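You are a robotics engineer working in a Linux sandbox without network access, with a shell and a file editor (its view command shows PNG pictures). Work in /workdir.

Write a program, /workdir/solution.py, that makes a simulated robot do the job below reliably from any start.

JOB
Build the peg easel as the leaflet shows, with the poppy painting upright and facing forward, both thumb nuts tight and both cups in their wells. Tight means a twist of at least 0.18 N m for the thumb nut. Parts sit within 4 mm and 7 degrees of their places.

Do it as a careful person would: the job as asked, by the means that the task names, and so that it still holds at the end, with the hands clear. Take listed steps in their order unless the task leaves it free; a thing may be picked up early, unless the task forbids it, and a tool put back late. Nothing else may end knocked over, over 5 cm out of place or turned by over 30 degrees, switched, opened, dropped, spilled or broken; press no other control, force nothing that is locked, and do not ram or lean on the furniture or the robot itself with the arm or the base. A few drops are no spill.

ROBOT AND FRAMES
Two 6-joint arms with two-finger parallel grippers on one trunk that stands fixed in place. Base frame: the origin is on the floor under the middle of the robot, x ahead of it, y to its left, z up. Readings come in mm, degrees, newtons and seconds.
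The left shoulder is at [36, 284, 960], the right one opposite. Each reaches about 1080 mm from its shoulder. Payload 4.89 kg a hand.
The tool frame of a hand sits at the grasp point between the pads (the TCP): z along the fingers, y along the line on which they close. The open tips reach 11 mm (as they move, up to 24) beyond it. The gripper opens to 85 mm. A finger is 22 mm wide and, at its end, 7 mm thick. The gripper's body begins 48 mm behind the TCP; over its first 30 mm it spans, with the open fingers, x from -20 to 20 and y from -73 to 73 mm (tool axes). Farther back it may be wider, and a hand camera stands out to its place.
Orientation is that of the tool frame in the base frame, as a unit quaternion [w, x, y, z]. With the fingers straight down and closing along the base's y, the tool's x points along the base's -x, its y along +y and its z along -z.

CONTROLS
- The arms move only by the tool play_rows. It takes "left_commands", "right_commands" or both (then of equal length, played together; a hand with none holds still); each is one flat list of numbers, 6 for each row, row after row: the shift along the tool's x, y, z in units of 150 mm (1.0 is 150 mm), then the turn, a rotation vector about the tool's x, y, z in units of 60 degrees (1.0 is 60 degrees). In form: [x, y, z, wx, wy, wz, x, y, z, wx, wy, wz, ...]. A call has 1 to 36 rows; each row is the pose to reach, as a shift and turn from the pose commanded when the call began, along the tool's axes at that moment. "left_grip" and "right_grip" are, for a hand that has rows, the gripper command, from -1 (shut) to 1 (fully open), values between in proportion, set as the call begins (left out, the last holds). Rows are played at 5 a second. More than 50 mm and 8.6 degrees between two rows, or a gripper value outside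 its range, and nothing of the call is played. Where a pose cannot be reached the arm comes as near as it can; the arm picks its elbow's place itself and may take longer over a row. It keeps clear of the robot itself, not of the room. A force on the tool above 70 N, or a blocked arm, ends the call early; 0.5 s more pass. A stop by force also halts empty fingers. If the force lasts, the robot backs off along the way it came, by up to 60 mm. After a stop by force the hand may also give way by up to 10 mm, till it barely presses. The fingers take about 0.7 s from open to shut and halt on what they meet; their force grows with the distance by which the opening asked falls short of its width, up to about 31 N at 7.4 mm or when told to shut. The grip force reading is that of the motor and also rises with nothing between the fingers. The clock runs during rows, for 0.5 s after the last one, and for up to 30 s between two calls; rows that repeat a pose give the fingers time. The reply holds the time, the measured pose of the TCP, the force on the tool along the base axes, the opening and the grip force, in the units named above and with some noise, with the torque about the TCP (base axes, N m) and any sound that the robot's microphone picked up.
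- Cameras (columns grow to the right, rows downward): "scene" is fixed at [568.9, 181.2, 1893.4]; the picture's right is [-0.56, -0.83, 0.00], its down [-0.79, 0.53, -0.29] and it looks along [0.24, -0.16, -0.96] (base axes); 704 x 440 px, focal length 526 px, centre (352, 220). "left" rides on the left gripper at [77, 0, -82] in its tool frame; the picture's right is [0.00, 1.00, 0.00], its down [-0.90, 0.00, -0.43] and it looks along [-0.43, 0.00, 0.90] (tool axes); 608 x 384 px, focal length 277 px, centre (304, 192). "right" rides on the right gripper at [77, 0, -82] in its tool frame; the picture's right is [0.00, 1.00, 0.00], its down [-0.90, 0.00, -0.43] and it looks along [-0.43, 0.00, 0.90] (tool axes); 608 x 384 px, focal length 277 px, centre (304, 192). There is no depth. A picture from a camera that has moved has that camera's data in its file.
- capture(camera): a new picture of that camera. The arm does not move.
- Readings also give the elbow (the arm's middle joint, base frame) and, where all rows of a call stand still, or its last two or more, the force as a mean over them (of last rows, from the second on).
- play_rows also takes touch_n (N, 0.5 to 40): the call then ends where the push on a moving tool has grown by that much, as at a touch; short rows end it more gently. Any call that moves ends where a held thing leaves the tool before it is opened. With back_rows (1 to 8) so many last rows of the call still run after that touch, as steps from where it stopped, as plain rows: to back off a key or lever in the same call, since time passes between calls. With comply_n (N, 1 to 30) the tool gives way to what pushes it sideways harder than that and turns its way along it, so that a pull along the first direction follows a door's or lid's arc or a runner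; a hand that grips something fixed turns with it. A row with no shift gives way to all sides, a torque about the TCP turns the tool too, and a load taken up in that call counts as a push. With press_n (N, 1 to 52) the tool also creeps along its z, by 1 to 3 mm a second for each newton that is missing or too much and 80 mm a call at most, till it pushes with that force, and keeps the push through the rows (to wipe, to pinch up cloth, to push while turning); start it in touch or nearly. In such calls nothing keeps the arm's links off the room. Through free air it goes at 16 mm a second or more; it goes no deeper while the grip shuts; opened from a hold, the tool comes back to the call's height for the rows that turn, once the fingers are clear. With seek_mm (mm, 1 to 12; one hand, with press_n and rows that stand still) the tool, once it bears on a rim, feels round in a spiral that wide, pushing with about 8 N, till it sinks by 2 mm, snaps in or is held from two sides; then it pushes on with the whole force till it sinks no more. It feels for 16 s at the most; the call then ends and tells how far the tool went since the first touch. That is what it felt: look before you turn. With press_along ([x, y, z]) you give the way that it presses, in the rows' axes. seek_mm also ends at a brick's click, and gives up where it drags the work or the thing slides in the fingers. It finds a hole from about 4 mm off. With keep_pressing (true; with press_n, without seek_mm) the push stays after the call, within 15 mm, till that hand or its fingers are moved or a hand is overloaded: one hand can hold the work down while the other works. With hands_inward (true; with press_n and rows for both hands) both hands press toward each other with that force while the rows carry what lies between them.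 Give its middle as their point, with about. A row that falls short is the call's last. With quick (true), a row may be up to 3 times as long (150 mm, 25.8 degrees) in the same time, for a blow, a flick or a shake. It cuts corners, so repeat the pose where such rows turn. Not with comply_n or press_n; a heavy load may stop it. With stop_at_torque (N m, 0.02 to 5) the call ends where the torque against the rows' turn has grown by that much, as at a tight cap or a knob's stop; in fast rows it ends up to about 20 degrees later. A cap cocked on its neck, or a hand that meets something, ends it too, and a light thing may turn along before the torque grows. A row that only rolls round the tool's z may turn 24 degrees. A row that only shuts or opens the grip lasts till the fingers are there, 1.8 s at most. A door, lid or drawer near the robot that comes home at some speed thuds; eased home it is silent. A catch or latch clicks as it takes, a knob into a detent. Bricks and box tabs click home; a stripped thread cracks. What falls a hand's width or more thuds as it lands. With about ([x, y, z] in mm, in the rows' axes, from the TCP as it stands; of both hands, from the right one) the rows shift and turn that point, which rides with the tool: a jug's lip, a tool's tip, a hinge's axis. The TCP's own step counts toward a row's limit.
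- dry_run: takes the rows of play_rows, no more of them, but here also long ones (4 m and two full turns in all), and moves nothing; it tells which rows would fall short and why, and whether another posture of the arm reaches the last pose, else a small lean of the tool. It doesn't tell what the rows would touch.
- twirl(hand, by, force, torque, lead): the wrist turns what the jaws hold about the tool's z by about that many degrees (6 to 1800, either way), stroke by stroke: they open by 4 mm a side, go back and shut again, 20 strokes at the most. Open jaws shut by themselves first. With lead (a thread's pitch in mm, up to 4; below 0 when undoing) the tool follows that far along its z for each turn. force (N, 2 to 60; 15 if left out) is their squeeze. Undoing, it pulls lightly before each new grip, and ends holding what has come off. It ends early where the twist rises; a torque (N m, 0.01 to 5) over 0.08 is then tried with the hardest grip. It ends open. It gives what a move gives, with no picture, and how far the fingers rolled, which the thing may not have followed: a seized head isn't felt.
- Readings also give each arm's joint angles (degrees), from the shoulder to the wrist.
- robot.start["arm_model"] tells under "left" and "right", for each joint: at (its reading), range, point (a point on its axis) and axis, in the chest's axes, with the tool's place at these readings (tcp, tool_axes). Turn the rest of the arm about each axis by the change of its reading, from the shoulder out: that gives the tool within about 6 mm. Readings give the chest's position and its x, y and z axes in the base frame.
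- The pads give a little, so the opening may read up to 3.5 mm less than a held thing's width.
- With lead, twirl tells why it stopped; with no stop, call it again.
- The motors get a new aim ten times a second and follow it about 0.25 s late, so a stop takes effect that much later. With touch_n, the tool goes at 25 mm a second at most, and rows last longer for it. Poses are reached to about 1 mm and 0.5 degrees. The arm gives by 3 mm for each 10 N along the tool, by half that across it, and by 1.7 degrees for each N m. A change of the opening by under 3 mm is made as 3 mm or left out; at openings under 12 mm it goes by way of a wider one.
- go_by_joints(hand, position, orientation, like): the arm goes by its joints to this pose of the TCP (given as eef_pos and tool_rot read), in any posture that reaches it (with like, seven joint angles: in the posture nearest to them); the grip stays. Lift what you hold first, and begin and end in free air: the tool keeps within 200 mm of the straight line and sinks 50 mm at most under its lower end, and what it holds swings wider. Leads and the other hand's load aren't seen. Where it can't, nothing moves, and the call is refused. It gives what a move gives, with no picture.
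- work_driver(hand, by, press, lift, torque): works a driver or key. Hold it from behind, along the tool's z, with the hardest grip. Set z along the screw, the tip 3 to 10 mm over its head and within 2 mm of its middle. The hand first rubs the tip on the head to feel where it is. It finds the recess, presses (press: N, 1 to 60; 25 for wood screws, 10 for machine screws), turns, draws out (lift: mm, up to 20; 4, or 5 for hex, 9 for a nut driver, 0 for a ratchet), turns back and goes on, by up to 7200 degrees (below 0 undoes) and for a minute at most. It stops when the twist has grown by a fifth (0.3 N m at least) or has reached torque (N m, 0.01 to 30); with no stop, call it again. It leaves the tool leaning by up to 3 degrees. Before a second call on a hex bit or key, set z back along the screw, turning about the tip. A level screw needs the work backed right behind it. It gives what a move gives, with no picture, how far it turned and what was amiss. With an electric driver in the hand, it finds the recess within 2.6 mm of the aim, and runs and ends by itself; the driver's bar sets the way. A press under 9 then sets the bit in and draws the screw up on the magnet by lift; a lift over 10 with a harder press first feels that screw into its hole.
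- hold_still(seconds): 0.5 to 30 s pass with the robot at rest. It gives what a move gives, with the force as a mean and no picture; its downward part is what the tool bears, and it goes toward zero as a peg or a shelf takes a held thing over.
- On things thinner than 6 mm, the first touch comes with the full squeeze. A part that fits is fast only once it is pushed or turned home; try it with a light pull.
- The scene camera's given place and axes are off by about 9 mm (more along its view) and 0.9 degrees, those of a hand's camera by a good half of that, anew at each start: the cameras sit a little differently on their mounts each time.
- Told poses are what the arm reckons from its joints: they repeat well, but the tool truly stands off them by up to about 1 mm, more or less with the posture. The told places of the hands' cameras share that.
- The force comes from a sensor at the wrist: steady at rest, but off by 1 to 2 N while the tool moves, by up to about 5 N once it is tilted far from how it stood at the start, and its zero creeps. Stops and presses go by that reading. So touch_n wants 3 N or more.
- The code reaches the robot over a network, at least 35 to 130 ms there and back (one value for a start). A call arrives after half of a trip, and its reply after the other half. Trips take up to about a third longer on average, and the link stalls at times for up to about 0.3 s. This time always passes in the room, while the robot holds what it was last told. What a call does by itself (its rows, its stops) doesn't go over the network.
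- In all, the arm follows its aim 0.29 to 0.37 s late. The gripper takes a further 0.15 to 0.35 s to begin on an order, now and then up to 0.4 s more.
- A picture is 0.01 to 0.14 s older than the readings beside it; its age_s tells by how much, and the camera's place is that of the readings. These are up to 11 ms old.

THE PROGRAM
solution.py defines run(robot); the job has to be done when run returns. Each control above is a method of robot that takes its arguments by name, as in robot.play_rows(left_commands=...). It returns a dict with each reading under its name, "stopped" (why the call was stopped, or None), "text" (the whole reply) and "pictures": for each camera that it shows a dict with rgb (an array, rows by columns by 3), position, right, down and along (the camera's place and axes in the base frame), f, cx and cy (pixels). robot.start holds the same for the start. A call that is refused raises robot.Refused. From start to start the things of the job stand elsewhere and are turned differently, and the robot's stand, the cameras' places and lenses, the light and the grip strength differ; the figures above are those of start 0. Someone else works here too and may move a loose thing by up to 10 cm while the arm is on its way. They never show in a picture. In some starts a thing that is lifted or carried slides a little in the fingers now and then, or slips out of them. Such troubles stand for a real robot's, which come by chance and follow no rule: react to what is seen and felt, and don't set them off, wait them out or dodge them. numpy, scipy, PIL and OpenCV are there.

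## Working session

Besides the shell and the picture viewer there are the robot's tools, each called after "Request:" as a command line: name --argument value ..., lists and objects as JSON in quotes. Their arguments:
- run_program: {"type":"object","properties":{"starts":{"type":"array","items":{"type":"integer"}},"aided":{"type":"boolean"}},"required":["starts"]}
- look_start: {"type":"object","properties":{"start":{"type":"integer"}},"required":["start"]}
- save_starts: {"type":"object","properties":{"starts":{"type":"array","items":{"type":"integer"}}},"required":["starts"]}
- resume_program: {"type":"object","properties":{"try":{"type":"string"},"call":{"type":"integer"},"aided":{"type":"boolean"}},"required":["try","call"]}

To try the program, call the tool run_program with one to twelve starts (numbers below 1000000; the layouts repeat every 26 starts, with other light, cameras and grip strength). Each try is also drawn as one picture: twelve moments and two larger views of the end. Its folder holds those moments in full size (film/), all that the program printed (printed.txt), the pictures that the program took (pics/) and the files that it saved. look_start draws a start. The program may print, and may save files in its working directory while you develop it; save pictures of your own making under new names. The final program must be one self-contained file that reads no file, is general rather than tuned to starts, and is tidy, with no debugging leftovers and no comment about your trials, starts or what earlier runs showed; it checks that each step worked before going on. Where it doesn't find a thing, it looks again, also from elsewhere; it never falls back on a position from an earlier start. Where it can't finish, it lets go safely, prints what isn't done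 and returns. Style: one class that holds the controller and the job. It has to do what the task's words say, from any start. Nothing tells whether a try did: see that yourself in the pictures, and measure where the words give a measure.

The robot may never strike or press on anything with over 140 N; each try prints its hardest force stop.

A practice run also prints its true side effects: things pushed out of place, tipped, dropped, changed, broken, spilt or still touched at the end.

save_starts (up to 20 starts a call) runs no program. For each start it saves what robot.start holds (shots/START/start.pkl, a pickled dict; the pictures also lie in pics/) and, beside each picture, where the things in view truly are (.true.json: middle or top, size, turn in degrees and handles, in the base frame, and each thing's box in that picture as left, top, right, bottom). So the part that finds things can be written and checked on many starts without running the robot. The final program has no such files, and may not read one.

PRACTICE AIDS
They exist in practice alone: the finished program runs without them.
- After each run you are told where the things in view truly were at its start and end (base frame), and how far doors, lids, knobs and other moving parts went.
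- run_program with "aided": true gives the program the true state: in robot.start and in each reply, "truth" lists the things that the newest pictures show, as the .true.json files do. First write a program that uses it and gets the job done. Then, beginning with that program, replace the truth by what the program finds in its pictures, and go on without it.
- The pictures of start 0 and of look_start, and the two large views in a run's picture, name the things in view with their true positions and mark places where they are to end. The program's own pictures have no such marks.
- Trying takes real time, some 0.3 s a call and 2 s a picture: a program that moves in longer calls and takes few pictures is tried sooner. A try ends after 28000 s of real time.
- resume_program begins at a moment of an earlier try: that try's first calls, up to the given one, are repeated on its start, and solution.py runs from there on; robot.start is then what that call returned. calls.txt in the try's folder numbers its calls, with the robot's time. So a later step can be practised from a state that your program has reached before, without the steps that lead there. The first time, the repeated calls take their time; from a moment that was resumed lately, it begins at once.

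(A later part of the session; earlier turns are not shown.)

```bash
cd /workdir; ls; wc -l src/* dev/*; cat src/10_head.py src/20_arm.py
```

```text
__pycache__
dev
pics
runs
shots
solution.py
src
start0
tmp
   361 src/10_head.py
   267 src/20_arm.py
   191 src/30_see.py
   198 src/40_find.py
   154 src/50_look.py
   136 src/60_plan.py
   137 src/70_hand.py
   251 src/75_mount.py
    95 src/80_job.py
     3 dev/build.sh
    34 dev/explore_base.py
    62 dev/lib.py
   116 dev/measure.py
    11 dev/mont.py
    15 dev/ortho.py
    30 dev/reach.py
    12 dev/show.py
    12 dev/t1.py
     9 dev/t2.py
    10 dev/t_survey.py
   103 dev/trace.py
     7 dev/truth.py
  2214 total
"""Builds the peg easel of the leaflet with two arms, their hand cameras and their force sensors.

Lengths are in mm, angles in degrees, poses are 4 x 4 matrices. The base is first set with its front
to the robot, for the uprights and the pegs, and then turned round, so that its top leans into reach.
Parts are found by fitting the edges of their models to the pictures.
"""
from itertools import islice, product
from types import SimpleNamespace as Record

import cv2
import numpy as np
from scipy.spatial.transform import Rotation

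EYE = np.eye(4)
UP = np.array([0.0, 0.0, 1.0])
SIDES = {"left": 1, "right": -1}
OTHER = {"left": "right", "right": "left"}


# ---------------------------------------------------------------- poses

def shift(x=0.0, y=0.0, z=0.0):
    pose = np.eye(4)
    pose[:3, 3] = x, y, z
    return pose


def spin(vector):
    pose = np.eye(4)
    pose[:3, :3] = Rotation.from_rotvec(np.radians(vector)).as_matrix()
    return pose


def turn(axis, degrees):
    return spin(np.eye(3)["xyz".index(axis)] * degrees)


def twist(vector):
    return shift(*vector[:3]) @ spin(vector[3:])


def untwist(pose):
    return np.r_[pose[:3, 3], np.degrees(Rotation.from_matrix(pose[:3, :3]).as_rotvec())]


def inverse(pose):
    return np.linalg.inv(pose)


def carry(pose, points):
    return np.asarray(points, float) @ pose[:3, :3].T + pose[:3, 3]


def length(vectors):
    return np.linalg.norm(vectors, axis=-1)


def unit(vectors):
    vectors = np.asarray(vectors, float)
    return vectors / np.maximum(length(vectors), 1e-9)[..., None]


def frame(origin, z, y):
    """The pose at origin with this z axis, and its y axis as near to y as can be."""
    pose = np.eye(4)
    z = unit(z)
    x = unit(np.cross(y, z))
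    pose[:3] = np.c_[x, np.cross(z, x), z, origin]
    return pose


def angle(a, b):
    return np.degrees(np.arccos(np.clip(unit(a) @ unit(b), -1, 1)))


def apart(a, b):
    """Distance and angle between two poses."""
    step = untwist(inverse(a) @ b)
    return length(step[:3]), length(step[3:])


DOWN = turn("y", 180)


# ---------------------------------------------------------------- solids

def box(low, high, place=EYE):
    low, high = np.array(low, float), np.array(high, float)
    return place @ shift(*(low + high) / 2), (high - low) / 2


def rod(bottom, top, radius, place=EYE):
    return place @ shift(z=(bottom + top) / 2), np.array([radius, radius, (top - bottom) / 2])


def ring(radius, count):
    """Points, tangents and outward normals of a circle about z."""
    a = (np.arange(count) + 0.5) * 2 * np.pi / count
    out = np.c_[np.cos(a), np.sin(a), 0 * a]
    return out * radius, np.cross(UP, out), out


def round_hole(place, diameter):
    points, tangents, out = ring(diameter / 2, 12 if diameter < 20 else 28)
    return carry(place, points), tangents @ place[:3, :3].T, -out @ place[:3, :3].T, place[:3, 2]


def square_hole(place, width, depth):
    points, tangents = [], []
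    for quarter, (half, off) in enumerate([(width / 2, depth / 2), (depth / 2, width / 2)] * 2):
        side = place @ turn("z", 90 * quarter)
        points.append(carry(side, [[t * half, -off, 0] for t in (-0.7, -0.25, 0.25, 0.7)]))
        tangents.append(np.tile(side[:3, 0], (4, 1)))
    points, tangents = np.vstack(points), np.vstack(tangents)
    return points, tangents, np.cross(place[:3, 2], tangents), place[:3, 2]


def box_edges(place, half):
    """Rows of point, tangent, both face normals and both face widths along the edges of a box."""
    rows = []
    for k in range(3):
        i, j = (k + 1) % 3, (k + 2) % 3
        count = int(np.clip(half[k] / 2, 3, 44))
        for a, b in ((-1, -1), (-1, 1), (1, -1), (1, 1)):
            for t in (np.arange(count) + 0.5) / count * 2 - 1:
                point = np.zeros(3)
                point[[k, i, j]] = t * (half[k] - 1), a * half[i], b * half[j]
                rows.append(np.r_[carry(place, point), place[:3, k], a * place[:3, i], b * place[:3, j],
                                  2 * half[j], 2 * half[i]])
    return np.array(rows)


def rod_edges(place, half, eye):
    """The same rows for the rims of a rod and for its sides as seen from eye."""
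    radius, height = half[0], half[2]
    points, tangents, out = ring(radius, 24 if radius > 5 else 8)
    sizes = np.tile([2 * height, 2 * radius], (len(out), 1))
    rows = [np.c_[points + s * height * UP, tangents, out, 0 * out + s * UP, sizes] for s in (-1, 1)]
    eye = carry(inverse(place), eye)
    if length(eye[:2]) > radius * 1.05:
        for s in (-1, 1):
            a = np.arctan2(eye[1], eye[0]) + s * np.arccos(radius / length(eye[:2]))
            side = np.array([np.cos(a), np.sin(a), 0])
            to_eye = unit(eye * [1, 1, 0] - radius * side)
            rows += [np.r_[radius * side + z * UP, UP, side + to_eye, side - to_eye, 99, 99][None]
                     for z in np.linspace(1.5 - height, height - 1.5, int(0.8 * height)) if height > 2.5]
    rows = np.vstack(rows)
    rows[:, :12] = (rows[:, :12].reshape(-1, 4, 3) @ place[:3, :3].T).reshape(-1, 12)
    rows[:, :3] += place[:3, 3]
    return rows


def hidden(points, eye, place, half, is_rod=False):
    """Which points the solid hides from eye."""
    back = inverse(place)
    start = carry(back, points)
    way = carry(back, eye) - start
    way[np.abs(way) < 1e-9] = 1e-9
    half = half - 0.25
    a, b = (-half - start) / way, (half - start) / way
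    enter, leave = np.minimum(a, b).max(1), np.maximum(a, b).min(1)
    if is_rod:
        square = (way[:, :2] ** 2).sum(1)
        middle = -(start[:, :2] * way[:, :2]).sum(1) / square
        span = np.sqrt(np.maximum(middle ** 2 - ((start[:, :2] ** 2).sum(1) - half[0] ** 2) / square, 0))
        enter, leave = np.maximum(enter, middle - span), np.minimum(leave, middle + span)
    return np.maximum(enter, 0) < np.minimum(leave, 1)


def distances(points, place, half, is_rod=False):
    """Distances from a solid's surface, negative inside."""
    local = np.abs((points - place[:3, 3]) @ place[:3, :3])
    over = np.stack([length(local[..., :2]) - half[0], local[..., 2] - half[2]], -1) if is_rod else local - half
    return length(np.maximum(over, 0)) + np.minimum(over.max(-1), 0)


def shape(name, boxes=(), rods=(), holes=(), rests=(EYE,), twins=(EYE,), colour="wood", enough=0.68):
    """A model: its solids, the edges that a picture shows, how it can lie and its equivalent poses."""
    edges, cloud = [np.zeros((0, 14))], []
    for k, (place, half) in enumerate(boxes):
        rows = box_edges(place, half)
        for other in list(boxes[:k]) + list(boxes[k + 1:]):
            rows = rows[distances(rows[:, :3], *other) > 0.3]
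        edges.append(rows)
        cloud += [rows[::3, :3], carry(place, half * (np.indices((2, 2, 2)).reshape(3, -1).T * 2 - 1))]
    for place, half in rods:
        cloud += [carry(place, ring(half[0], 12)[0] + z * half[2] * UP) for z in (-1, 0, 1)]
    cloud = np.vstack(cloud)
    middle = (cloud.min(0) + cloud.max(0)) / 2
    rests = [shift(*-carry(rest, middle)[:2], -carry(rest, cloud)[:, 2].min()) @ rest for rest in rests]
    return Record(name=name, boxes=boxes, rods=rods, holes=holes, edges=np.vstack(edges), cloud=cloud, middle=middle,
                  radius=length(cloud - middle).max(), rests=rests, twins=twins, colour=colour, round=not boxes,
                  solids=[(*s, False) for s in boxes] + [(*s, True) for s in rods], grasps=[], enough=enough)


def outline(model, eye, focal):
    """Points, tangents, outward directions and kinds (0 crease, 1 silhouette, 2 hole) of the visible edges."""
    rows = np.vstack([model.edges] + [rod_edges(place, half, eye) for place, half in model.rods])
    if model.colour == "metal":
        rows = rows[rows[:, 2] < 0.75 * model.cloud[:, 2].max()]
    sight = eye - rows[:, :3]
    facing = np.c_[(sight * rows[:, 6:9]).sum(1), (sight * rows[:, 9:12]).sum(1)]
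    pixels = focal * facing * rows[:, 12:] / (sight ** 2).sum(1)[:, None]
    seen = (facing > 0).any(1) & ~((facing > 0).all(1) & (pixels.min(1) < 2.5))
    rows, facing = rows[seen], facing[seen]
    parts = [(rows[:, :3], rows[:, 3:6], rows[:, 6:9] + rows[:, 9:12], 1 - (facing > 0).all(1))]
    for points, tangents, out, normal in model.holes:
        if unit(eye - points[0]) @ normal > 0.3:
            parts.append((points, tangents, out, np.full(len(points), 2)))
    points, tangents, out, kinds = (np.concatenate(p) for p in zip(*parts))
    seen = ~np.any([hidden(points, eye, *solid) for solid in model.solids], axis=0)
    return points[seen], tangents[seen], out[seen], kinds[seen]


# ---------------------------------------------------------------- the hand

LENS = frame([76.6, 0, -81.6], [-0.4302, 0, 0.9027], [-0.9027, 0, -0.4302])


def tip(gap):
    """How far the fingertips reach beyond the TCP at this opening."""
    return np.sqrt(57.15 ** 2 - (gap / 2 - 6) ** 2) - 33.15


def hand_balls(gap):
    """Rows of centre and radius of balls that fill the hand, in the tool frame."""
    y, z = gap / 2, tip(gap)
    knuckle = -68 - 20 * (gap / 85) ** 2
    finger = [(x, y + 3.5, z - d, 3.5) for x in (-7.5, 0, 7.5) for d in (3.5, 11, 19, 27, 34)]
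    finger += [(x, y + t, z, 0) for x in (-11, 11) for t in (0, 7)]
    finger += [(x, y + 7.5, z - d, 6) for x in (-5, 5) for d in (13, 23, 33)]
    finger += [(x, y + 10, z - 48, 11) for x in (-9, 9)] + [(x, y / 2 + 11, z / 2 - 65, 11) for x in (-9, 9)]
    finger += [(0, y + 23, z - 52, 13), (0, y / 2 + 40, (z - 52 + knuckle) / 2, 14), (0, 56, knuckle, 14),
               (0, 13, -68, 21), (0, 22, -88, 22), (84, 7, -98, 19)]
    finger = np.array(finger, float)
    body = [(0, 0, -d, 42) for d in (122, 148, 175, 205)] + [(0, 0, -242, 50), (0, 0, -265, 48),
                                                             (-44, 0, -102, 25), (55, 0, -115, 10)]
    return np.vstack([finger, finger * [1, -1, 1, 1], body])


def finger_mask(gap, lens, picture):
    """Where a hand's picture shows its own fingers."""
    y, z = gap / 2, tip(gap)
    pieces = [[(11.5, y - 0.3, z + 0.5), (11.5, y + 8, z + 0.5), (11.5, y - 0.3, z - 38), (11.5, y + 8, z - 38)],
              [(11, y + 2, z - 6), (11, y + 14, z - 6), (11, y + 2, z - 45), (11, y + 16, z - 45)],
              [(20, y + 1, z - 38), (20, y + 18, z - 38), (20, 2, -70), (20, 22, -70)],
              [(15, y + 8, z - 38), (15, y + 33, z - 43), (15, 70, -72), (15, y + 8, z - 60)]]
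    mask = np.zeros(picture.rgb.shape[:2], np.uint8)
    for piece in pieces:
        corners = np.vstack([piece, np.array(piece) * [-1, 1, 1]])
        for side in (1, -1):
            pixels = project(picture, lens, corners * [1, side, 1])[0]
            cv2.fillConvexPoly(mask, cv2.convexHull(np.int32(np.round(pixels))), 1)
    return mask


def pinch(point, tilt, width, place=EYE, cost=0.0):
    """Both grasps whose fingertips end at point, closing along y and leaning by tilt from -z, in the axes of place."""
    tool = place @ shift(*point) @ turn("y", 180 + tilt) @ shift(z=-tip(width))
    return [Record(pose=tool @ turn("z", roll), width=width, cost=cost) for roll in (0, 180)]


def pinches(place, width, depth, spots, tilts):
    """Grasps on a bar along place's x whose top is at place; spots and tilts map values to their costs."""
    grasps = []
    for spot, spot_cost in spots.items():
        for tilt, tilt_cost in tilts.items():
            sin = np.sin(np.radians(tilt))
            point = [spot - min(depth, 20) / 2 * sin, 0, 11 * abs(sin) - depth]
            grasps += pinch(point, tilt, width, place, spot_cost + tilt_cost)
    return grasps


def leaning(*tilts, each=0.03):
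    return {sign * tilt: each * tilt for tilt in tilts for sign in (1, -1)}


# ---------------------------------------------------------------- the kit

LEAN = 12.0
MAST = shift(0, 14.6, 55) @ turn("x", -LEAN)
SOCKET_DEPTH = 36.0
BOARD_THICKNESS = 6.0
THREAD_LENGTH, THREAD_PITCH = 7.0, 1.0
NUT_TORQUE = 0.27
ALL_ROUND = [turn("z", a) for a in range(0, 360, 15)]
ON_ALL_SIDES = [turn("x", a) for a in (0, 180, 90, -90)]

BASE = shape(
    "base",
    [box((-110, -19, -44.5), (110, 19, 0), MAST), box((-110, -102.5, 16), (110, -54.5, 30))]
    + [box((x - 10.6, -102, 0), (x + 10.6, 102, 16)) for x in (-89.8, 89.8)],
    holes=[square_hole(MAST @ shift(x), 20.7, 16.6) for x in (-60, 60)]
    + [round_hole(shift(x, -78.5, 30), 34.6) for x in (-45, 45)])
UPRIGHT = shape(
    "upright", [box((-10, -8, 0), (10, 8, 240))], [rod(240, 270, 2.5)],
    [round_hole(turn("x", 90 * s) @ shift(0, 56 * s, 8), 7) for s in (1, -1)],
    rests=[turn("x", -90), turn("y", 90)], twins=[EYE, turn("z", 180)])
LEDGE = shape(
    "ledge", [box((-110, -27, 0), (110, 27, 20)), box((-110, -27, 20), (110, -17.5, 29))],
    holes=[square_hole(shift(x, 11, z) @ turn("x", a), 20.7, 16.6) for x in (-60, 60) for z, a in ((20, 0), (0, 180))],
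    rests=[EYE, turn("x", 169), turn("x", 90), turn("x", -90)])
HOLDER = shape(
    "holder", [box((-80, -27, 9), (80, 27, 23)), box((-80, -27, 0), (80, -19.5, 9)), box((-80, 20, 0), (80, 27, 9))],
    holes=[square_hole(shift(x, 11, z) @ turn("x", a), 20.7, 16.6) for x in (-60, 60) for z, a in ((23, 0), (9, 180))],
    rests=ON_ALL_SIDES)
RAIL = shape(
    "rail", [box((-80, -12, 0), (80, 12, 16))],
    holes=[round_hole(shift(x, 0, z) @ turn("x", a), 8.6) for x in (-60, 60) for z, a in ((16, 0), (0, 180))],
    rests=[EYE, turn("x", 90)], twins=[EYE, turn("z", 180)])
PAINTING = shape("painting", [box((-90, -8, 0), (90, 8, 130))], colour="canvas", enough=0.35)
PEG = shape("peg", rods=[rod(0, 17.4, 7.7), rod(-23.5, 0, 2.7), rod(-26, -23.5, 1.7)],
            rests=[turn("y", 90), EYE, turn("y", 180)], twins=ALL_ROUND, colour="red", enough=0.5)
NUT = shape("nut", rods=[rod(4, 14, 12.7), rod(0, 4, 8)],
            holes=[round_hole(shift(z=14), 6), round_hole(turn("x", 180), 6)],
            rests=[EYE, turn("y", 40), turn("y", 90), turn("y", 180)], twins=ALL_ROUND, colour="brass", enough=0.48)
CUP = shape("cup", rods=[rod(0, 30, 16.6)], holes=[round_hole(shift(z=30), 33.6)],
            rests=[EYE, turn("y", 20), turn("y", 90)], twins=ALL_ROUND, colour="metal", enough=0.55)
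BLOCK = shape("peg block", [box((-40.5, -13, 0), (40.5, 13, 30))],
              holes=[round_hole(shift(x, 0, 30), 7) for x in (-27, 27)])
RACK = shape("rack", [box((-60, y - 6, 0), (60, y + 6, 20)) for y in (-15, 15)])
BOARD = shape("parts board", [box((-150, -130, 0), (150, 130, BOARD_THICKNESS)),
< truncated lines 356-373 >
...-5, 5), (0, 20, -20)):
    PEG.grasps += pinch([off, -4, -6 + 11 * abs(np.sin(np.radians(tilt)))], tilt, 44, turn("x", 90), cost=2)
NUT.grasps = pinch([0, 0, 3], 0, 26)
for tilt in (25, 45):
    NUT.grasps += pinch([-3, 0, 2.5 + 11 * np.sin(np.radians(tilt))], tilt, 26, cost=1)
for tilt in (0, 20, 35, 50):
    CUP.grasps += pinch([-8 * np.sin(np.radians(tilt)), 0, 14 + 8 * np.sin(np.radians(tilt))], tilt, 34, cost=0.03 * tilt)


# ---------------------------------------------------------------- pictures

def project(picture, lens, points):
    """Pixels and depths of points, seen from the pose lens."""
    local = (np.asarray(points, float) - lens[:3, 3]) @ lens[:3, :3]
    return picture.centre + picture.f * local[..., :2] / np.maximum(local[..., 2:], 1), local[..., 2]


def sample(image, pixels):
    pixels = np.float32(pixels)
    return cv2.remap(image, pixels[..., 0], pixels[..., 1], cv2.INTER_CUBIC, borderMode=cv2.BORDER_REPLICATE)


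class Setback(Exception):
    """A step did not work out."""


class EaselBuilder:
    def __init__(self, robot):
        self.robot = robot
        self.reading = dict(robot.start)
        self.random = np.random.default_rng(0)
        self.links = {side: self.measure_links(side) for side in SIDES}
        self.aim = {side: self.tool(side) for side in SIDES}
        self.mount = {side: np.eye(4) for side in SIDES}
        self.held = {side: None for side in SIDES}
        self.things, self.lost = [], []
        self.base = None
        self.table = Record(height=740.0, near=None, far=None)

    # ------------------------------------------------------------ kinematics

    def measure_links(self, side):
        model = self.robot.start["arm_model"][side]
        point, across = np.array(model["point"], float), np.array(model["axis"][1], float)
        flat = point - np.outer(point @ across, across)
        down = np.array(model["tool_axes"][2], float)
        wrist = point[5] + unit(model["axis"][5]) * (unit(model["axis"][5]) @ (point[6] - point[5]))
        return Record(root=point[0] + self.robot.start["chest position"], upper=length(flat[3] - flat[1]),
                      fore=length(flat[4] - flat[3]), offset=(wrist - point[0]) @ across,
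                      wrist=length(wrist - point[5]), hand=(model["tcp"] - wrist) @ down,
                      limits=np.delete(np.array(model["range"], float), 2, axis=0))

    def solve_joints(self, side, poses):
        """Joint angles for tool poses, and how many mm of reach are to spare (negative: out of reach)."""
        arm, sign = self.links[side], SIDES[side]
        poses = np.asarray(poses)
        x, z = poses[..., :3, 0], poses[..., :3, 2]
        wrist = poses[..., :3, 3] - arm.hand * z - arm.root
        heading = np.arctan2(wrist[..., 1], wrist[..., 0])
        heading = heading - np.arcsin(np.clip(arm.offset / length(wrist[..., :2]), -1, 1))
        ahead = np.stack([np.cos(heading), np.sin(heading), 0 * heading], -1)
        across = np.cross(UP, ahead)
        link = unit(np.cross(z, across))
        end = wrist - arm.wrist * link
        out, up = (end * ahead).sum(-1), end[..., 2]
        span = np.hypot(out, up)
        elbow = np.arccos(np.clip((span ** 2 - arm.upper ** 2 - arm.fore ** 2) / (2 * arm.upper * arm.fore), -1, 1))
        shoulder = np.arctan2(out, up) - np.arctan2(arm.fore * np.sin(elbow), arm.upper + arm.fore * np.cos(elbow))
        pitch = shoulder + elbow + np.pi / 2 - np.arctan2((link * ahead).sum(-1), link[..., 2])
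        swing = np.arccos(np.clip(-sign * (z * across).sum(-1), -1, 1))
        roll = -sign * np.arctan2((np.cross(x, link) * z).sum(-1), -(link * x).sum(-1))
        joints = np.degrees(np.stack([-sign * heading, shoulder, elbow, pitch, swing, roll], -1))
        joints[..., 3] = (joints[..., 3] + 75) % 360 - 75
        allowed = ((joints > arm.limits[:, 0] + 2.5) & (joints < arm.limits[:, 1] - 2.5)).all(-1)
        allowed &= (np.sin(swing) > 0.4) & (joints[..., 3] > 25) & (joints[..., 2] < 145)
        return joints, np.where(allowed, arm.upper + arm.fore - span - 3, -99.0)

    def arm_at(self, side, joints):
        """The tool's pose at these joint angles, and balls that fill the arm behind the hand."""
        arm, sign = self.links[side], SIDES[side]
        heading, shoulder, elbow, pitch, swing, roll = np.radians(joints)
        ahead = np.array([np.cos(heading), -sign * np.sin(heading), 0])
        across = np.array([-ahead[1], ahead[0], 0])
        upper, fore, link, normal = (np.sin(a) * ahead + np.cos(a) * UP for a in (
            shoulder, shoulder + elbow, shoulder + elbow - pitch + np.pi / 2, shoulder + elbow - pitch + np.pi))
        bend = arm.root + arm.upper * upper
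        end = bend + arm.fore * fore
        knuckle = end + arm.offset * across
        z = np.sin(swing) * normal - sign * np.cos(swing) * across
        x = -np.cos(roll) * link + sign * np.sin(roll) * np.cross(z, link)
        pose = np.eye(4)
        pose[:3] = np.c_[x, np.cross(z, x), z, knuckle + arm.wrist * link + arm.hand * z]
        balls = [np.r_[bend + t * arm.fore * fore, 62 - 16 * t] for t in np.linspace(0, 1, 10)]
        balls += [np.r_[end + t * arm.offset * across, 50] for t in (-0.2, 0.3, 0.65, 1)]
        balls += [np.r_[knuckle + t * link, 48] for t in (-25, 50)]
        balls += [np.r_[bend + arm.offset * across, 70]]
        return pose, np.array(balls)

    # ------------------------------------------------------------ readings and calls

    def tool(self, side):
        pose = shift(*self.reading[side + "_eef_pos"])
        pose[:3, :3] = Rotation.from_quat(np.roll(self.reading[side + "_tool_rot"], -1)).as_matrix()
        return pose

    def gap(self, side):
        return float(np.clip(self.reading[side + "_finger_gap"], 0, 85))

    def call(self, control, **arguments):
        try:
            reply = getattr(self.robot, control)(**arguments)
        except self.robot.Refused as refusal:
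            raise Setback(f"{control} was refused: {refusal}") from None
        self.reading.update(reply)
        for side, thing in self.held.items():
            if thing:
                thing.pose = self.tool(side) @ thing.grip
        return reply

    def play(self, side, poses, gap=None, **options):
        """Plays tool poses as rows, in as many calls as it takes; tells why it stopped, if it did."""
        poses = list(poses)
        if gap is not None:
            options[side + "_grip"] = float(np.clip(gap / 42.5 - 1, -1, 1))
        while poses:
            rows = np.array([untwist(inverse(self.aim[side]) @ pose) for pose in poses[:36]])
            too_far = np.flatnonzero(length(rows[:, 3:]) > 100)
            rows = rows[:too_far[0]] if len(too_far) else rows
            commands = (rows / [150, 150, 150, 60, 60, 60]).ravel().tolist()
            stopped = self.call("play_rows", **{side + "_commands": commands}, **options)["stopped"]
            self.aim[side], poses = poses[len(rows) - 1], poses[len(rows):]
            if stopped or "press_n" in options or "comply_n" in options:
                self.aim[side] = self.tool(side)
            if stopped:
                return stopped
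        return None

    def line(self, side, goal, step=25.0, **options):
        """Moves the tool straight to goal, by step mm a row."""
        self.make_way(side, [goal])
        start = self.aim[side]
        way = untwist(inverse(start) @ goal)
        count = int(np.ceil(max(length(way[:3]) / step, length(way[3:]) / min(step / 3, 6), 0.5)))
        return self.play(side, [start @ twist(way * (k + 1) / count) for k in range(count)], **options)

    def set_gap(self, side, gap):
        if gap == 0 or abs(gap - self.gap(side)) > 3:
            self.play(side, [self.aim[side]] * 2, gap)

    # ------------------------------------------------------------ clearance and free moves

    def body(self, side, pose, gap, load=None):
        """Balls that fill an arm with its tool at pose, and points of its load (a model and its grip)."""
        hand = hand_balls(gap)
        balls = [np.c_[carry(pose, hand[:, :3]), hand[:, 3]], self.arm_at(side, self.solve_joints(side, pose)[0])[1]]
        if load:
            points = carry(pose @ load[1], load[0])
            balls.append(np.c_[points, np.zeros(len(points))])
        return np.vstack(balls)

    def load(self, side):
        thing = self.held[side]
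        return thing and (carry(inverse(thing.pose), self.cloud(thing)), thing.grip)

    def family(self, thing):
        """A thing with all that is mounted on it."""
        return [thing] + [t for t in self.things if t.seat is not None and thing.model is BASE]

    def cloud(self, thing):
        return np.vstack([carry(self.where(t), t.model.cloud) for t in self.family(thing)])

    def where(self, thing):
        return thing.pose if thing.seat is None else self.base.pose @ thing.seat

    def room(self, balls, without=(), ground=1):
        """The least distance of balls from the things, the leaflet and (times ground) the table and its boards."""
        centres, radii = balls[:, :3], balls[:, 3]
        height = centres[:, 2] - self.table.height
        before = np.maximum(self.table.near - centres[:, 0], 0) if self.table.near else 0
        least = ground * (np.where(before > 0, np.hypot(np.maximum(height, 0), before), height) - radii).min()
        if self.table.far:
            behind = (self.table.far + 0.55 * height - centres[:, 0]) * 0.87 - radii
            least = min(least, np.maximum(behind, height - 290 - radii).min())
        for thing in self.things:
            if any(thing is t for t in without):
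                continue
            pose = self.where(thing)
            near = length(centres - carry(pose, thing.model.middle)) - radii - thing.model.radius < least
            if near.any():
                for place, half, is_rod in thing.model.solids:
                    gap = (distances(centres[near], pose @ place, half, is_rod) - radii[near]).min()
                    least = min(least, gap * (ground if thing.model is BOARD else 1))
        return least

    def other_arm(self, side):
        other = OTHER[side]
        balls = self.body(other, self.aim[other], self.gap(other), self.load(other))
        return balls[(balls[:, 3] > 10) | (np.arange(len(balls)) % 4 == 0)]

    def between(self, balls, other):
        some = balls[(balls[:, 3] > 10) | (np.arange(len(balls)) % 4 == 0)]
        return (length(some[:, None, :3] - other[:, :3]) - some[:, None, 3] - other[:, 3]).min()

    def free_room(self, side, pose, other, gap=None):
        """The clearance of an arm and what it holds from everything else."""
        balls = self.body(side, pose, self.gap(side) if gap is None else gap, self.load(side))
        return min(self.between(balls, other) - 15, self.room(balls, self.family(self.held[side]) if self.held[side] else ()))

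    def make_way(self, side, poses):
        """Sends the other arm aside if the tool would come too near to it at one of these poses."""
        other = self.other_arm(side)
        if min(self.between(self.body(side, pose, self.gap(side), self.load(side)), other) for pose in poses) < 10:
            self.park(OTHER[side])

    def joint_leg(self, side, a, b, step):
        """Tool poses from joints a to joints b, easing in and out."""
        rough = [self.arm_at(side, a + (b - a) * t)[0] for t in np.linspace(0, 1, 9)]
        steps = np.array([apart(p, q) for p, q in zip(rough, rough[1:])]) * 8
        count = int(np.ceil(max(steps[:, 0].max() / step, steps[:, 1].max() / min(step / 5, 7), 1)))
        speeds = np.r_[0.35, 0.7, np.ones(count - 1), 0.7, 0.35]
        return [self.arm_at(side, a + (b - a) * t)[0] for t in np.cumsum(speeds) / speeds.sum()]

    def route(self, side, goal):
        """Joint angles of the corners of a clear way to goal, or None."""
        start, other = self.aim[side], self.other_arm(side)
        (a, b), spare = self.solve_joints(side, [start, goal])
        ends = [self.free_room(side, pose, other) for pose in (start, goal)]
        if spare[1] < 0 or ends[1] < 0:
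            return None
        known = {}

        def clear(p, q):
            key = (p.tobytes(), q.tobytes())
            if key not in known:
                known[key] = all(
                    self.free_room(side, pose, other) >= min(
                        20, *(room - 1 + 0.15 * apart(pose, end)[0] for room, end in zip(ends, (start, goal))))
                    for pose in self.joint_leg(side, p, q, 22))
            return known[key]

        def raised(pose):
            inward = unit((self.links[side].root - pose[:3, 3]) * [1, 1, 0])
            moves = [h * UP + d * inward for h, d in ((50, 0), (120, 0), (110, 70), (200, 60), (260, 160), (40, 150))]
            moves += [-90 * pose[:3, 2] + h * UP for h in (0, 80)]
            joints, reach = self.solve_joints(side, [shift(*move) @ pose for move in moves])
            return list(joints[reach > 0])

        def cost(way):
            return sum(length((q - p) * [1, 1, 0.6, 0.4, 0.4, 0.3]) + 3 for p, q in zip(way, way[1:]))

        firsts, lasts = [[]] + [[q] for q in raised(start)], [[]] + [[q] for q in raised(goal)]
        middles = [[]] + [[np.r_[q[:5], roll]] for q in raised(self.rest_pose(side))[:2] for roll in (a[5], b[5])]
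        for middle in middles:
            for way in sorted(([a, *f, *middle, *l, b] for f in firsts for l in lasts), key=cost):
                legs = list(zip(way, way[1:]))
                if all(clear(p, q) for p, q in legs[:1] + legs[:0:-1]):
                    return way
        return None

    def travel(self, side, goal, gap=None):
        """Takes the tool to goal by a clear way, sending the other arm aside if need be."""
        if gap is not None and gap < self.gap(side):
            self.set_gap(side, gap)
        way = self.route(side, goal)
        if way is None and self.park(OTHER[side]):
            way = self.route(side, goal)
        if way is None:
            raise Setback(f"no clear way for the {side} hand")
        for a, b in zip(way, way[1:]):
            stopped = self.play(side, self.joint_leg(side, a, b, 28 if self.held[side] else 42))
            if stopped:
                raise Setback(f"the {side} arm was stopped: {stopped}")
            miss = apart(self.tool(side), self.aim[side])[0]
            if miss > 2:
                meant, self.aim[side] = self.aim[side], self.tool(side)
                if miss > 15 or self.line(side, meant, step=8):
                    raise Setback(f"the {side} hand fell short of its goal")
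        if gap is not None:
            self.set_gap(side, gap)

    def rest_pose(self, side):
        return shift(500, 470 * SIDES[side], self.table.height + 300) @ DOWN

    def park(self, side):
        if apart(self.aim[side], self.rest_pose(side))[0] < 12 or self.route(side, self.rest_pose(side)) is None:
            return False
        self.travel(side, self.rest_pose(side))
        return True
```

```bash
cd /workdir; sed -n 285,345p src/10_head.py; cat src/30_see.py
```

```text
NUT_TORQUE = 0.27
ALL_ROUND = [turn("z", a) for a in range(0, 360, 15)]
ON_ALL_SIDES = [turn("x", a) for a in (0, 180, 90, -90)]

BASE = shape(
    "base",
    [box((-110, -19, -44.5), (110, 19, 0), MAST), box((-110, -102.5, 16), (110, -54.5, 30))]
    + [box((x - 10.6, -102, 0), (x + 10.6, 102, 16)) for x in (-89.8, 89.8)],
    holes=[square_hole(MAST @ shift(x), 20.7, 16.6) for x in (-60, 60)]
    + [round_hole(shift(x, -78.5, 30), 34.6) for x in (-45, 45)])
UPRIGHT = shape(
    "upright", [box((-10, -8, 0), (10, 8, 240))], [rod(240, 270, 2.5)],
    [round_hole(turn("x", 90 * s) @ shift(0, 56 * s, 8), 7) for s in (1, -1)],
    rests=[turn("x", -90), turn("y", 90)], twins=[EYE, turn("z", 180)])
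LEDGE = shape(
    "ledge", [box((-110, -27, 0), (110, 27, 20)), box((-110, -27, 20), (110, -17.5, 29))],
    holes=[square_hole(shift(x, 11, z) @ turn("x", a), 20.7, 16.6) for x in (-60, 60) for z, a in ((20, 0), (0, 180))],
    rests=[EYE, turn("x", 169), turn("x", 90), turn("x", -90)])
HOLDER = shape(
    "holder", [box((-80, -27, 9), (80, 27, 23)), box((-80, -27, 0), (80, -19.5, 9)), box((-80, 20, 0), (80, 27, 9))],
    holes=[square_hole(shift(x, 11, z) @ turn("x", a), 20.7, 16.6) for x in (-60, 60) for z, a in ((23, 0), (9, 180))],
    rests=ON_ALL_SIDES)
RAIL = shape(
    "rail", [box((-80, -12, 0), (80, 12, 16))],
    holes=[round_hole(shift(x, 0, z) @ turn("x", a), 8.6) for x in (-60, 60) for z, a in ((16, 0), (0, 180))],
    rests=[EYE, turn("x", 90)], twins=[EYE, turn("z", 180)])
PAINTING = shape("painting", [box((-90, -8, 0), (90, 8, 130))], colour="canvas", enough=0.35)
PEG = shape("peg", rods=[rod(0, 17.4, 7.7), rod(-23.5, 0, 2.7), rod(-26, -23.5, 1.7)],
            rests=[turn("y", 90), EYE, turn("y", 180)], twins=ALL_ROUND, colour="red", enough=0.5)
NUT = shape("nut", rods=[rod(4, 14, 12.7), rod(0, 4, 8)],
            holes=[round_hole(shift(z=14), 6), round_hole(turn("x", 180), 6)],
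            rests=[EYE, turn("y", 40), turn("y", 90), turn("y", 180)], twins=ALL_ROUND, colour="brass", enough=0.48)
CUP = shape("cup", rods=[rod(0, 30, 16.6)], holes=[round_hole(shift(z=30), 33.6)],
            rests=[EYE, turn("y", 20), turn("y", 90)], twins=ALL_ROUND, colour="metal", enough=0.55)
BLOCK = shape("peg block", [box((-40.5, -13, 0), (40.5, 13, 30))],
              holes=[round_hole(shift(x, 0, 30), 7) for x in (-27, 27)])
RACK = shape("rack", [box((-60, y - 6, 0), (60, y + 6, 20)) for y in (-15, 15)])
BOARD = shape("parts board", [box((-150, -130, 0), (150, 130, BOARD_THICKNESS)),
                              box((140, -130, BOARD_THICKNESS), (150, 130, 18))], colour="board", enough=0.58)
STOCK = [(BASE, 1), (BOARD, 2), (LEDGE, 1), (HOLDER, 1), (PAINTING, 1), (UPRIGHT, 2), (RAIL, 1), (BLOCK, 1),
         (CUP, 2), (NUT, 2), (PEG, 2)]

BASE.grasps = (pinches(MAST, 38, 30, {0: 0}, leaning(0, 15, 30))
               + pinches(shift(0, -78.5, 30), 48, 20, {0: 1}, leaning(0, 15, 30, 45)))
UPRIGHT.grasps = pinches(frame([0, -8, 0], [0, -1, 0], [-1, 0, 0]), 20, 13.5,
                         {65: 0, 80: 0.3, 100: 0.8, 120: 1.5}, leaning(0, 8, 18, 30, each=0.02))
for end in (1, -1):
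    LEDGE.grasps += pinches(shift(z=20), 54, 17.5, {95 * end: 0}, {end * t: 0.01 * t for t in (20, 30, 40)})
LEDGE.grasps += pinches(shift(z=20), 54, 17.5, {0: 0}, leaning(0, 20))
HOLDER.grasps = pinches(shift(z=23), 54, 20, {0: 0, -15: 0.5, 15: 0.5}, leaning(0, 10, 20, 30))
RAIL.grasps = pinches(shift(z=16), 24, 13.5, {0: 0, -20: 0.5, 20: 0.5}, leaning(0, 15, 30))
PAINTING.grasps = pinches(shift(z=130), 16, 17, {0: 0, -15: 0.5, 15: 0.5}, leaning(0, 10, 20, 30))
for tilt in (0, 20, 40, 55, 65, 80):
    PEG.grasps += pinch([min(11 * np.cos(np.radians(tilt)) - 6, 0.5) * (tilt > 45) - 2 * (25 < tilt < 45), 0, 3.5],
                        tilt, 16, cost=0.015 * tilt)
for off, tilt in product((0, -5, 5), (0, 20, -20)):
    PEG.grasps += pinch([off, -4, -6 + 11 * abs(np.sin(np.radians(tilt)))], tilt, 44, turn("x", 90), cost=2)
NUT.grasps = pinch([0, 0, 3], 0, 26)
for tilt in (25, 45):
    NUT.grasps += pinch([-3, 0, 2.5 + 11 * np.sin(np.radians(tilt))], tilt, 26, cost=1)
for tilt in (0, 20, 35, 50):
    # ------------------------------------------------------------ pictures and edge fitting

    def capture(self, side):
        """A picture of a hand's camera; the hand's aim is set to where the camera's place says it is."""
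        shot = self.call("capture", camera=side)["pictures"][side]
        told, other = frame(shot["position"], shot["along"], shot["down"]), OTHER[side]
        self.aim[side] = told @ inverse(LENS)
        return Record(side=side, rgb=np.asarray(shot["rgb"]), f=shot["f"], gap=self.gap(side), layers={},
                      centre=np.array([shot["cx"], shot["cy"]]) - 0.5, told=told, error=EYE, tools=dict(self.aim),
                      other=self.body(other, self.aim[other], self.gap(other)))

    def lens(self, picture):
        return picture.told @ self.mount[picture.side] @ picture.error

    def layer(self, picture, name):
        """A picture prepared for one purpose: edges of some colour, or the mask of the fingers."""
        if name not in picture.layers:
            if name == "fingers":
                mask = finger_mask(picture.gap, LENS @ self.mount[picture.side], picture)
                image = cv2.dilate(mask, np.ones((7, 7), np.uint8))
            else:
                image = cv2.GaussianBlur(np.float32(picture.rgb), (0, 0), 0.7)
                r, g, b = cv2.split(image + 4)
                if name == "red":
                    image = np.clip(13 * (r - 2 * g + b) / (r + g + b) - 0.75, 0, 1)
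                elif name == "brass":
                    glare = (g > 0.955 * r) & (r > 0.93 * g) & (g > 190) & (b < 0.9 * g)
                    image = np.maximum(np.clip(10 * (g - b) / (g + b) - 2.2, 0, 1) * (r > 0.9 * g), glare)
                elif name in ("wood", "board"):
                    image = r + g - 1.6 * b
                elif name == "metal":
                    image = np.maximum(b - cv2.GaussianBlur(b, (0, 0), 1.6), 0)
                elif name == "canvas":
                    image = b
            picture.layers[name] = image
        return picture.layers[name]

    def pose_in(self, picture, thing):
        for side, held in self.held.items():
            if held is thing:
                return picture.tools[side] @ thing.grip
        return self.where(thing)

    def unblocked(self, eye, points, balls, poses):
        """Which points can be seen from eye past an arm's balls and past things, given as pairs of model and pose."""
        rays = points - eye
        balls = balls[(balls[:, 3] > 3) & (length(balls[:, :3] - eye) - balls[:, 3] < length(rays).max(initial=0))]
        along = np.clip(rays @ (balls[:, :3] - eye).T / (rays ** 2).sum(1)[:, None], 0, 1)
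        free = (length(eye + along[..., None] * rays[:, None] - balls[:, :3]) > balls[:, 3] + 1).all(1)
        for model, pose in poses:
            middle = carry(pose, model.middle) - eye
            along = np.clip(rays @ middle / (rays ** 2).sum(1), 0, 1)
            if model is not BOARD and (length(along[:, None] * rays - middle) < model.radius).any():
                for place, half, is_rod in model.solids:
                    free &= ~hidden(points, eye, pose @ place, half, is_rod)
        return free

    def in_sight(self, picture, points, without=None, border=4):
        """Which points the picture shows, hidden neither by an arm nor by a thing other than without."""
        lens = self.lens(picture)
        pixels, depth = project(picture, lens, points)
        size = np.array(picture.rgb.shape[1::-1])
        seen = (depth > 25) & (depth < 650) & ((pixels > border) & (pixels < size - 1 - border)).all(-1)
        u, v = np.int32(np.clip(pixels, 0, size - 1) + 0.5).T
        seen &= self.layer(picture, "fingers")[v, u] == 0
        if seen.any():
            poses = [(t.model, self.pose_in(picture, t)) for t in self.things if t is not without]
            seen[seen] = self.unblocked(lens[:3, 3], points[seen], picture.other, poses)
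        return seen

    def match(self, picture, thing, reach, slack=0):
        """The edges of the picture within reach pixels of a thing's outline, shifted as a whole by up to slack."""
        pose, lens, model = self.pose_in(picture, thing), self.lens(picture), thing.model
        points, tangents, out, kinds = outline(model, carry(inverse(pose), lens[:3, 3]), picture.f)
        world = carry(pose, points)
        seen = self.in_sight(picture, world, thing)
        if seen.sum() < 5:
            return None
        points, world, kinds = points[seen], world[seen], kinds[seen]
        pixels = project(picture, lens, world)[0]
        along = unit(project(picture, lens, carry(pose, points + tangents[seen]))[0] - pixels)
        normals = along[:, ::-1] * [1, -1]
        outward = project(picture, lens, carry(pose, points + out[seen]))[0] - pixels
        normals *= np.where((outward * normals).sum(1) < 0, -1, 1)[:, None]
        steps = np.arange(-reach - slack - 2, reach + slack + 2.1, 0.5)
        spots = pixels[:, None] + steps[:, None] * normals[:, None]

        def slope(name):
            profile = sum(sample(self.layer(picture, name), spots + k * along[:, None]) for k in (-0.8, 0.8))
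            return (profile[:, :-2] - profile[:, 2:]) / 2

        colours = slope("colours")
        strength = length(colours)
        if model.colour == "wood":
            strength *= np.where((colours @ [1, 1, -1.6] < 0) & (kinds[:, None] > 0), 0.4, 1)
        elif model.colour in ("red", "brass"):
            tinted = np.clip(cv2.blur(slope(model.colour), (7, 1)) * 8, 0.3, 2)
            strength *= np.choose(kinds[:, None], [1, tinted, colours.sum(2) > 0])
        elif model.colour == "metal":
            strength = np.where(kinds[:, None] == 2, 2 * sample(self.layer(picture, "metal"), spots)[:, 1:-1], strength)
        steps, rows = steps[1:-1], np.arange(len(points))
        centres = np.zeros(len(points))
        if slack:
            shifts = np.indices((2 * slack + 1,) * 2).reshape(2, -1).T - slack
            shifts = shifts[length(shifts) <= slack]
            soft = cv2.blur(np.float32(strength / (strength + 20)), (5, 1))
            votes = soft[rows, np.int32(np.round((shifts @ normals.T - steps[0]) * 2))].mean(1)
            centres = normals @ shifts[np.argmax(votes * (1 - 0.1 * length(shifts) / slack))]
        inner = strength[:, 1:-1]
        peaks = (inner >= strength[:, :-2]) & (inner > strength[:, 2:])
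        best = 1 + np.argmax(peaks * inner * np.exp(-((steps[1:-1] - centres[:, None]) / reach) ** 2), axis=1)
        before, top, after = (strength[rows, best + k] for k in (-1, 0, 1))
        offsets = steps[best] + np.clip(0.25 * (after - before) / np.maximum(2 * top - before - after, 1e-3), -1, 1)
        found = peaks[rows, best - 1] & (top > 6) & (np.abs(offsets - centres) < reach + 0.5)
        return Record(picture=picture, thing=thing, points=points, normals=normals, offsets=offsets, kinds=kinds,
                      pixels=pixels + offsets[:, None] * normals, weights=found * np.minimum(top / 18, 1),
                      raised=world[:, 2] > self.table.height + BOARD_THICKNESS + 3)

    def unknown(self, owner, key, spread, pivot=EYE):
        """An unknown of a fit: the pose owner[key] may be off by about spread (mm, degrees) in the axes of pivot."""
        return Record(owner=owner, key=key, spread=np.array(spread, float), pivot=pivot, start=owner[key],
                      x=np.zeros(6), thing=None)

    def freedom(self, thing, spread, pivot=None):
        """The unknown for a thing's grip, seat or pose, as it is held, mounted or loose."""
        if any(thing is held for held in self.held.values()):
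            key, middle = "grip", shift(z=12)
        elif thing.seat is not None:
            key, middle = "seat", thing.seat
        else:
            key, middle = "pose", shift(*carry(thing.pose, thing.model.middle))
        unknown = self.unknown(vars(thing), key, spread, middle if pivot is None else pivot)
        unknown.thing = thing
        return unknown

    def residuals(self, match, unknowns):
        """Pixel errors of matched edges and their slopes over the unknowns."""
        picture, thing = match.picture, match.thing
        pose, lens = self.pose_in(picture, thing), self.lens(picture)
        world = carry(pose, match.points)
        pixels, depth = project(picture, lens, world)
        errors = ((pixels - match.pixels) * match.normals).sum(1)
        inward = -((pixels - picture.centre) * match.normals).sum(1)
        push = np.c_[match.normals * picture.f, inward] / depth[:, None] @ lens[:3, :3].T
        slopes = np.zeros((len(errors), 6 * len(unknowns)))
        for k, unknown in enumerate(unknowns):
            if unknown.owner is vars(picture) or unknown.key == picture.side:
                sign, pivot = -1, lens
            elif unknown.thing is thing:
                sign, pivot = 1, pose @ inverse(getattr(thing, unknown.key)) @ unknown.pivot @ shift(*unknown.x[:3])
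            elif unknown.thing is not None and unknown.thing.model is BASE and thing.seat is not None:
                sign, pivot = 1, unknown.pivot @ shift(*unknown.x[:3])
            else:
                continue
            lever = np.radians(np.cross(world - pivot[:3, 3], push))
            slopes[:, 6 * k:6 * k + 6] = sign * np.c_[push @ pivot[:3, :3], lever @ pivot[:3, :3]]
        return errors, slopes

    def fit(self, pictures, unknowns, reaches=(5, 3, 2, 1.5), slack=0, also=()):
        """Adjusts the unknowns till the outlines of their things (and of also) lie on the pictures' edges."""
        things = [u.thing for u in unknowns if u.thing] + list(also)
        prior = np.concatenate([0.5 / u.spread for u in unknowns]) ** 2
        for stage, reach in enumerate(reaches):
            matches = [self.match(p, t, reach, 0 if stage else slack) for p in pictures for t in things]
            matches = [m for m in matches if m]
            if not matches:
                break
            trust = np.concatenate([m.weights for m in matches])
            for scale in (2 + slack * (not stage), 0.6, 0.35, 0.35):
                errors, slopes = (np.concatenate(p) for p in zip(*(self.residuals(m, unknowns) for m in matches)))
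                weighted = slopes.T * trust / (1 + (errors / (scale * reach)) ** 2) ** 2
                x = np.concatenate([u.x for u in unknowns])
                x -= np.linalg.solve(weighted @ slopes + np.diag(prior), weighted @ errors + prior * x)
                for unknown, part in zip(unknowns, x.reshape(-1, 6)):
                    unknown.x = part
                    step = unknown.pivot @ twist(part) @ inverse(unknown.pivot)
                    unknown.owner[unknown.key] = step @ unknown.start if unknown.thing else unknown.start @ step
        for side, thing in self.held.items():
            if thing:
                thing.pose = self.aim[side] @ thing.grip

    def agreement(self, pictures, thing, tolerance=1.0):
        """The share of a thing's outline that lies on edges of the pictures, and how many points tell."""
        hits, total = 0.0, 0.0
        for match in filter(None, (self.match(picture, thing, 2.5) for picture in pictures)):
            worth = np.choose(match.kinds, [0.1, 0.1, 1.0] if thing.model is CUP else [0.5, 1.0, 2.5])
            worth = worth * np.where(match.raised | (thing.model is BOARD), 1, 0.3)
            hits += (worth * match.weights * np.exp(-(match.offsets / (1.3 * tolerance)) ** 4)).sum()
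            total += worth.sum()
        return hits / (total + 3), total
```

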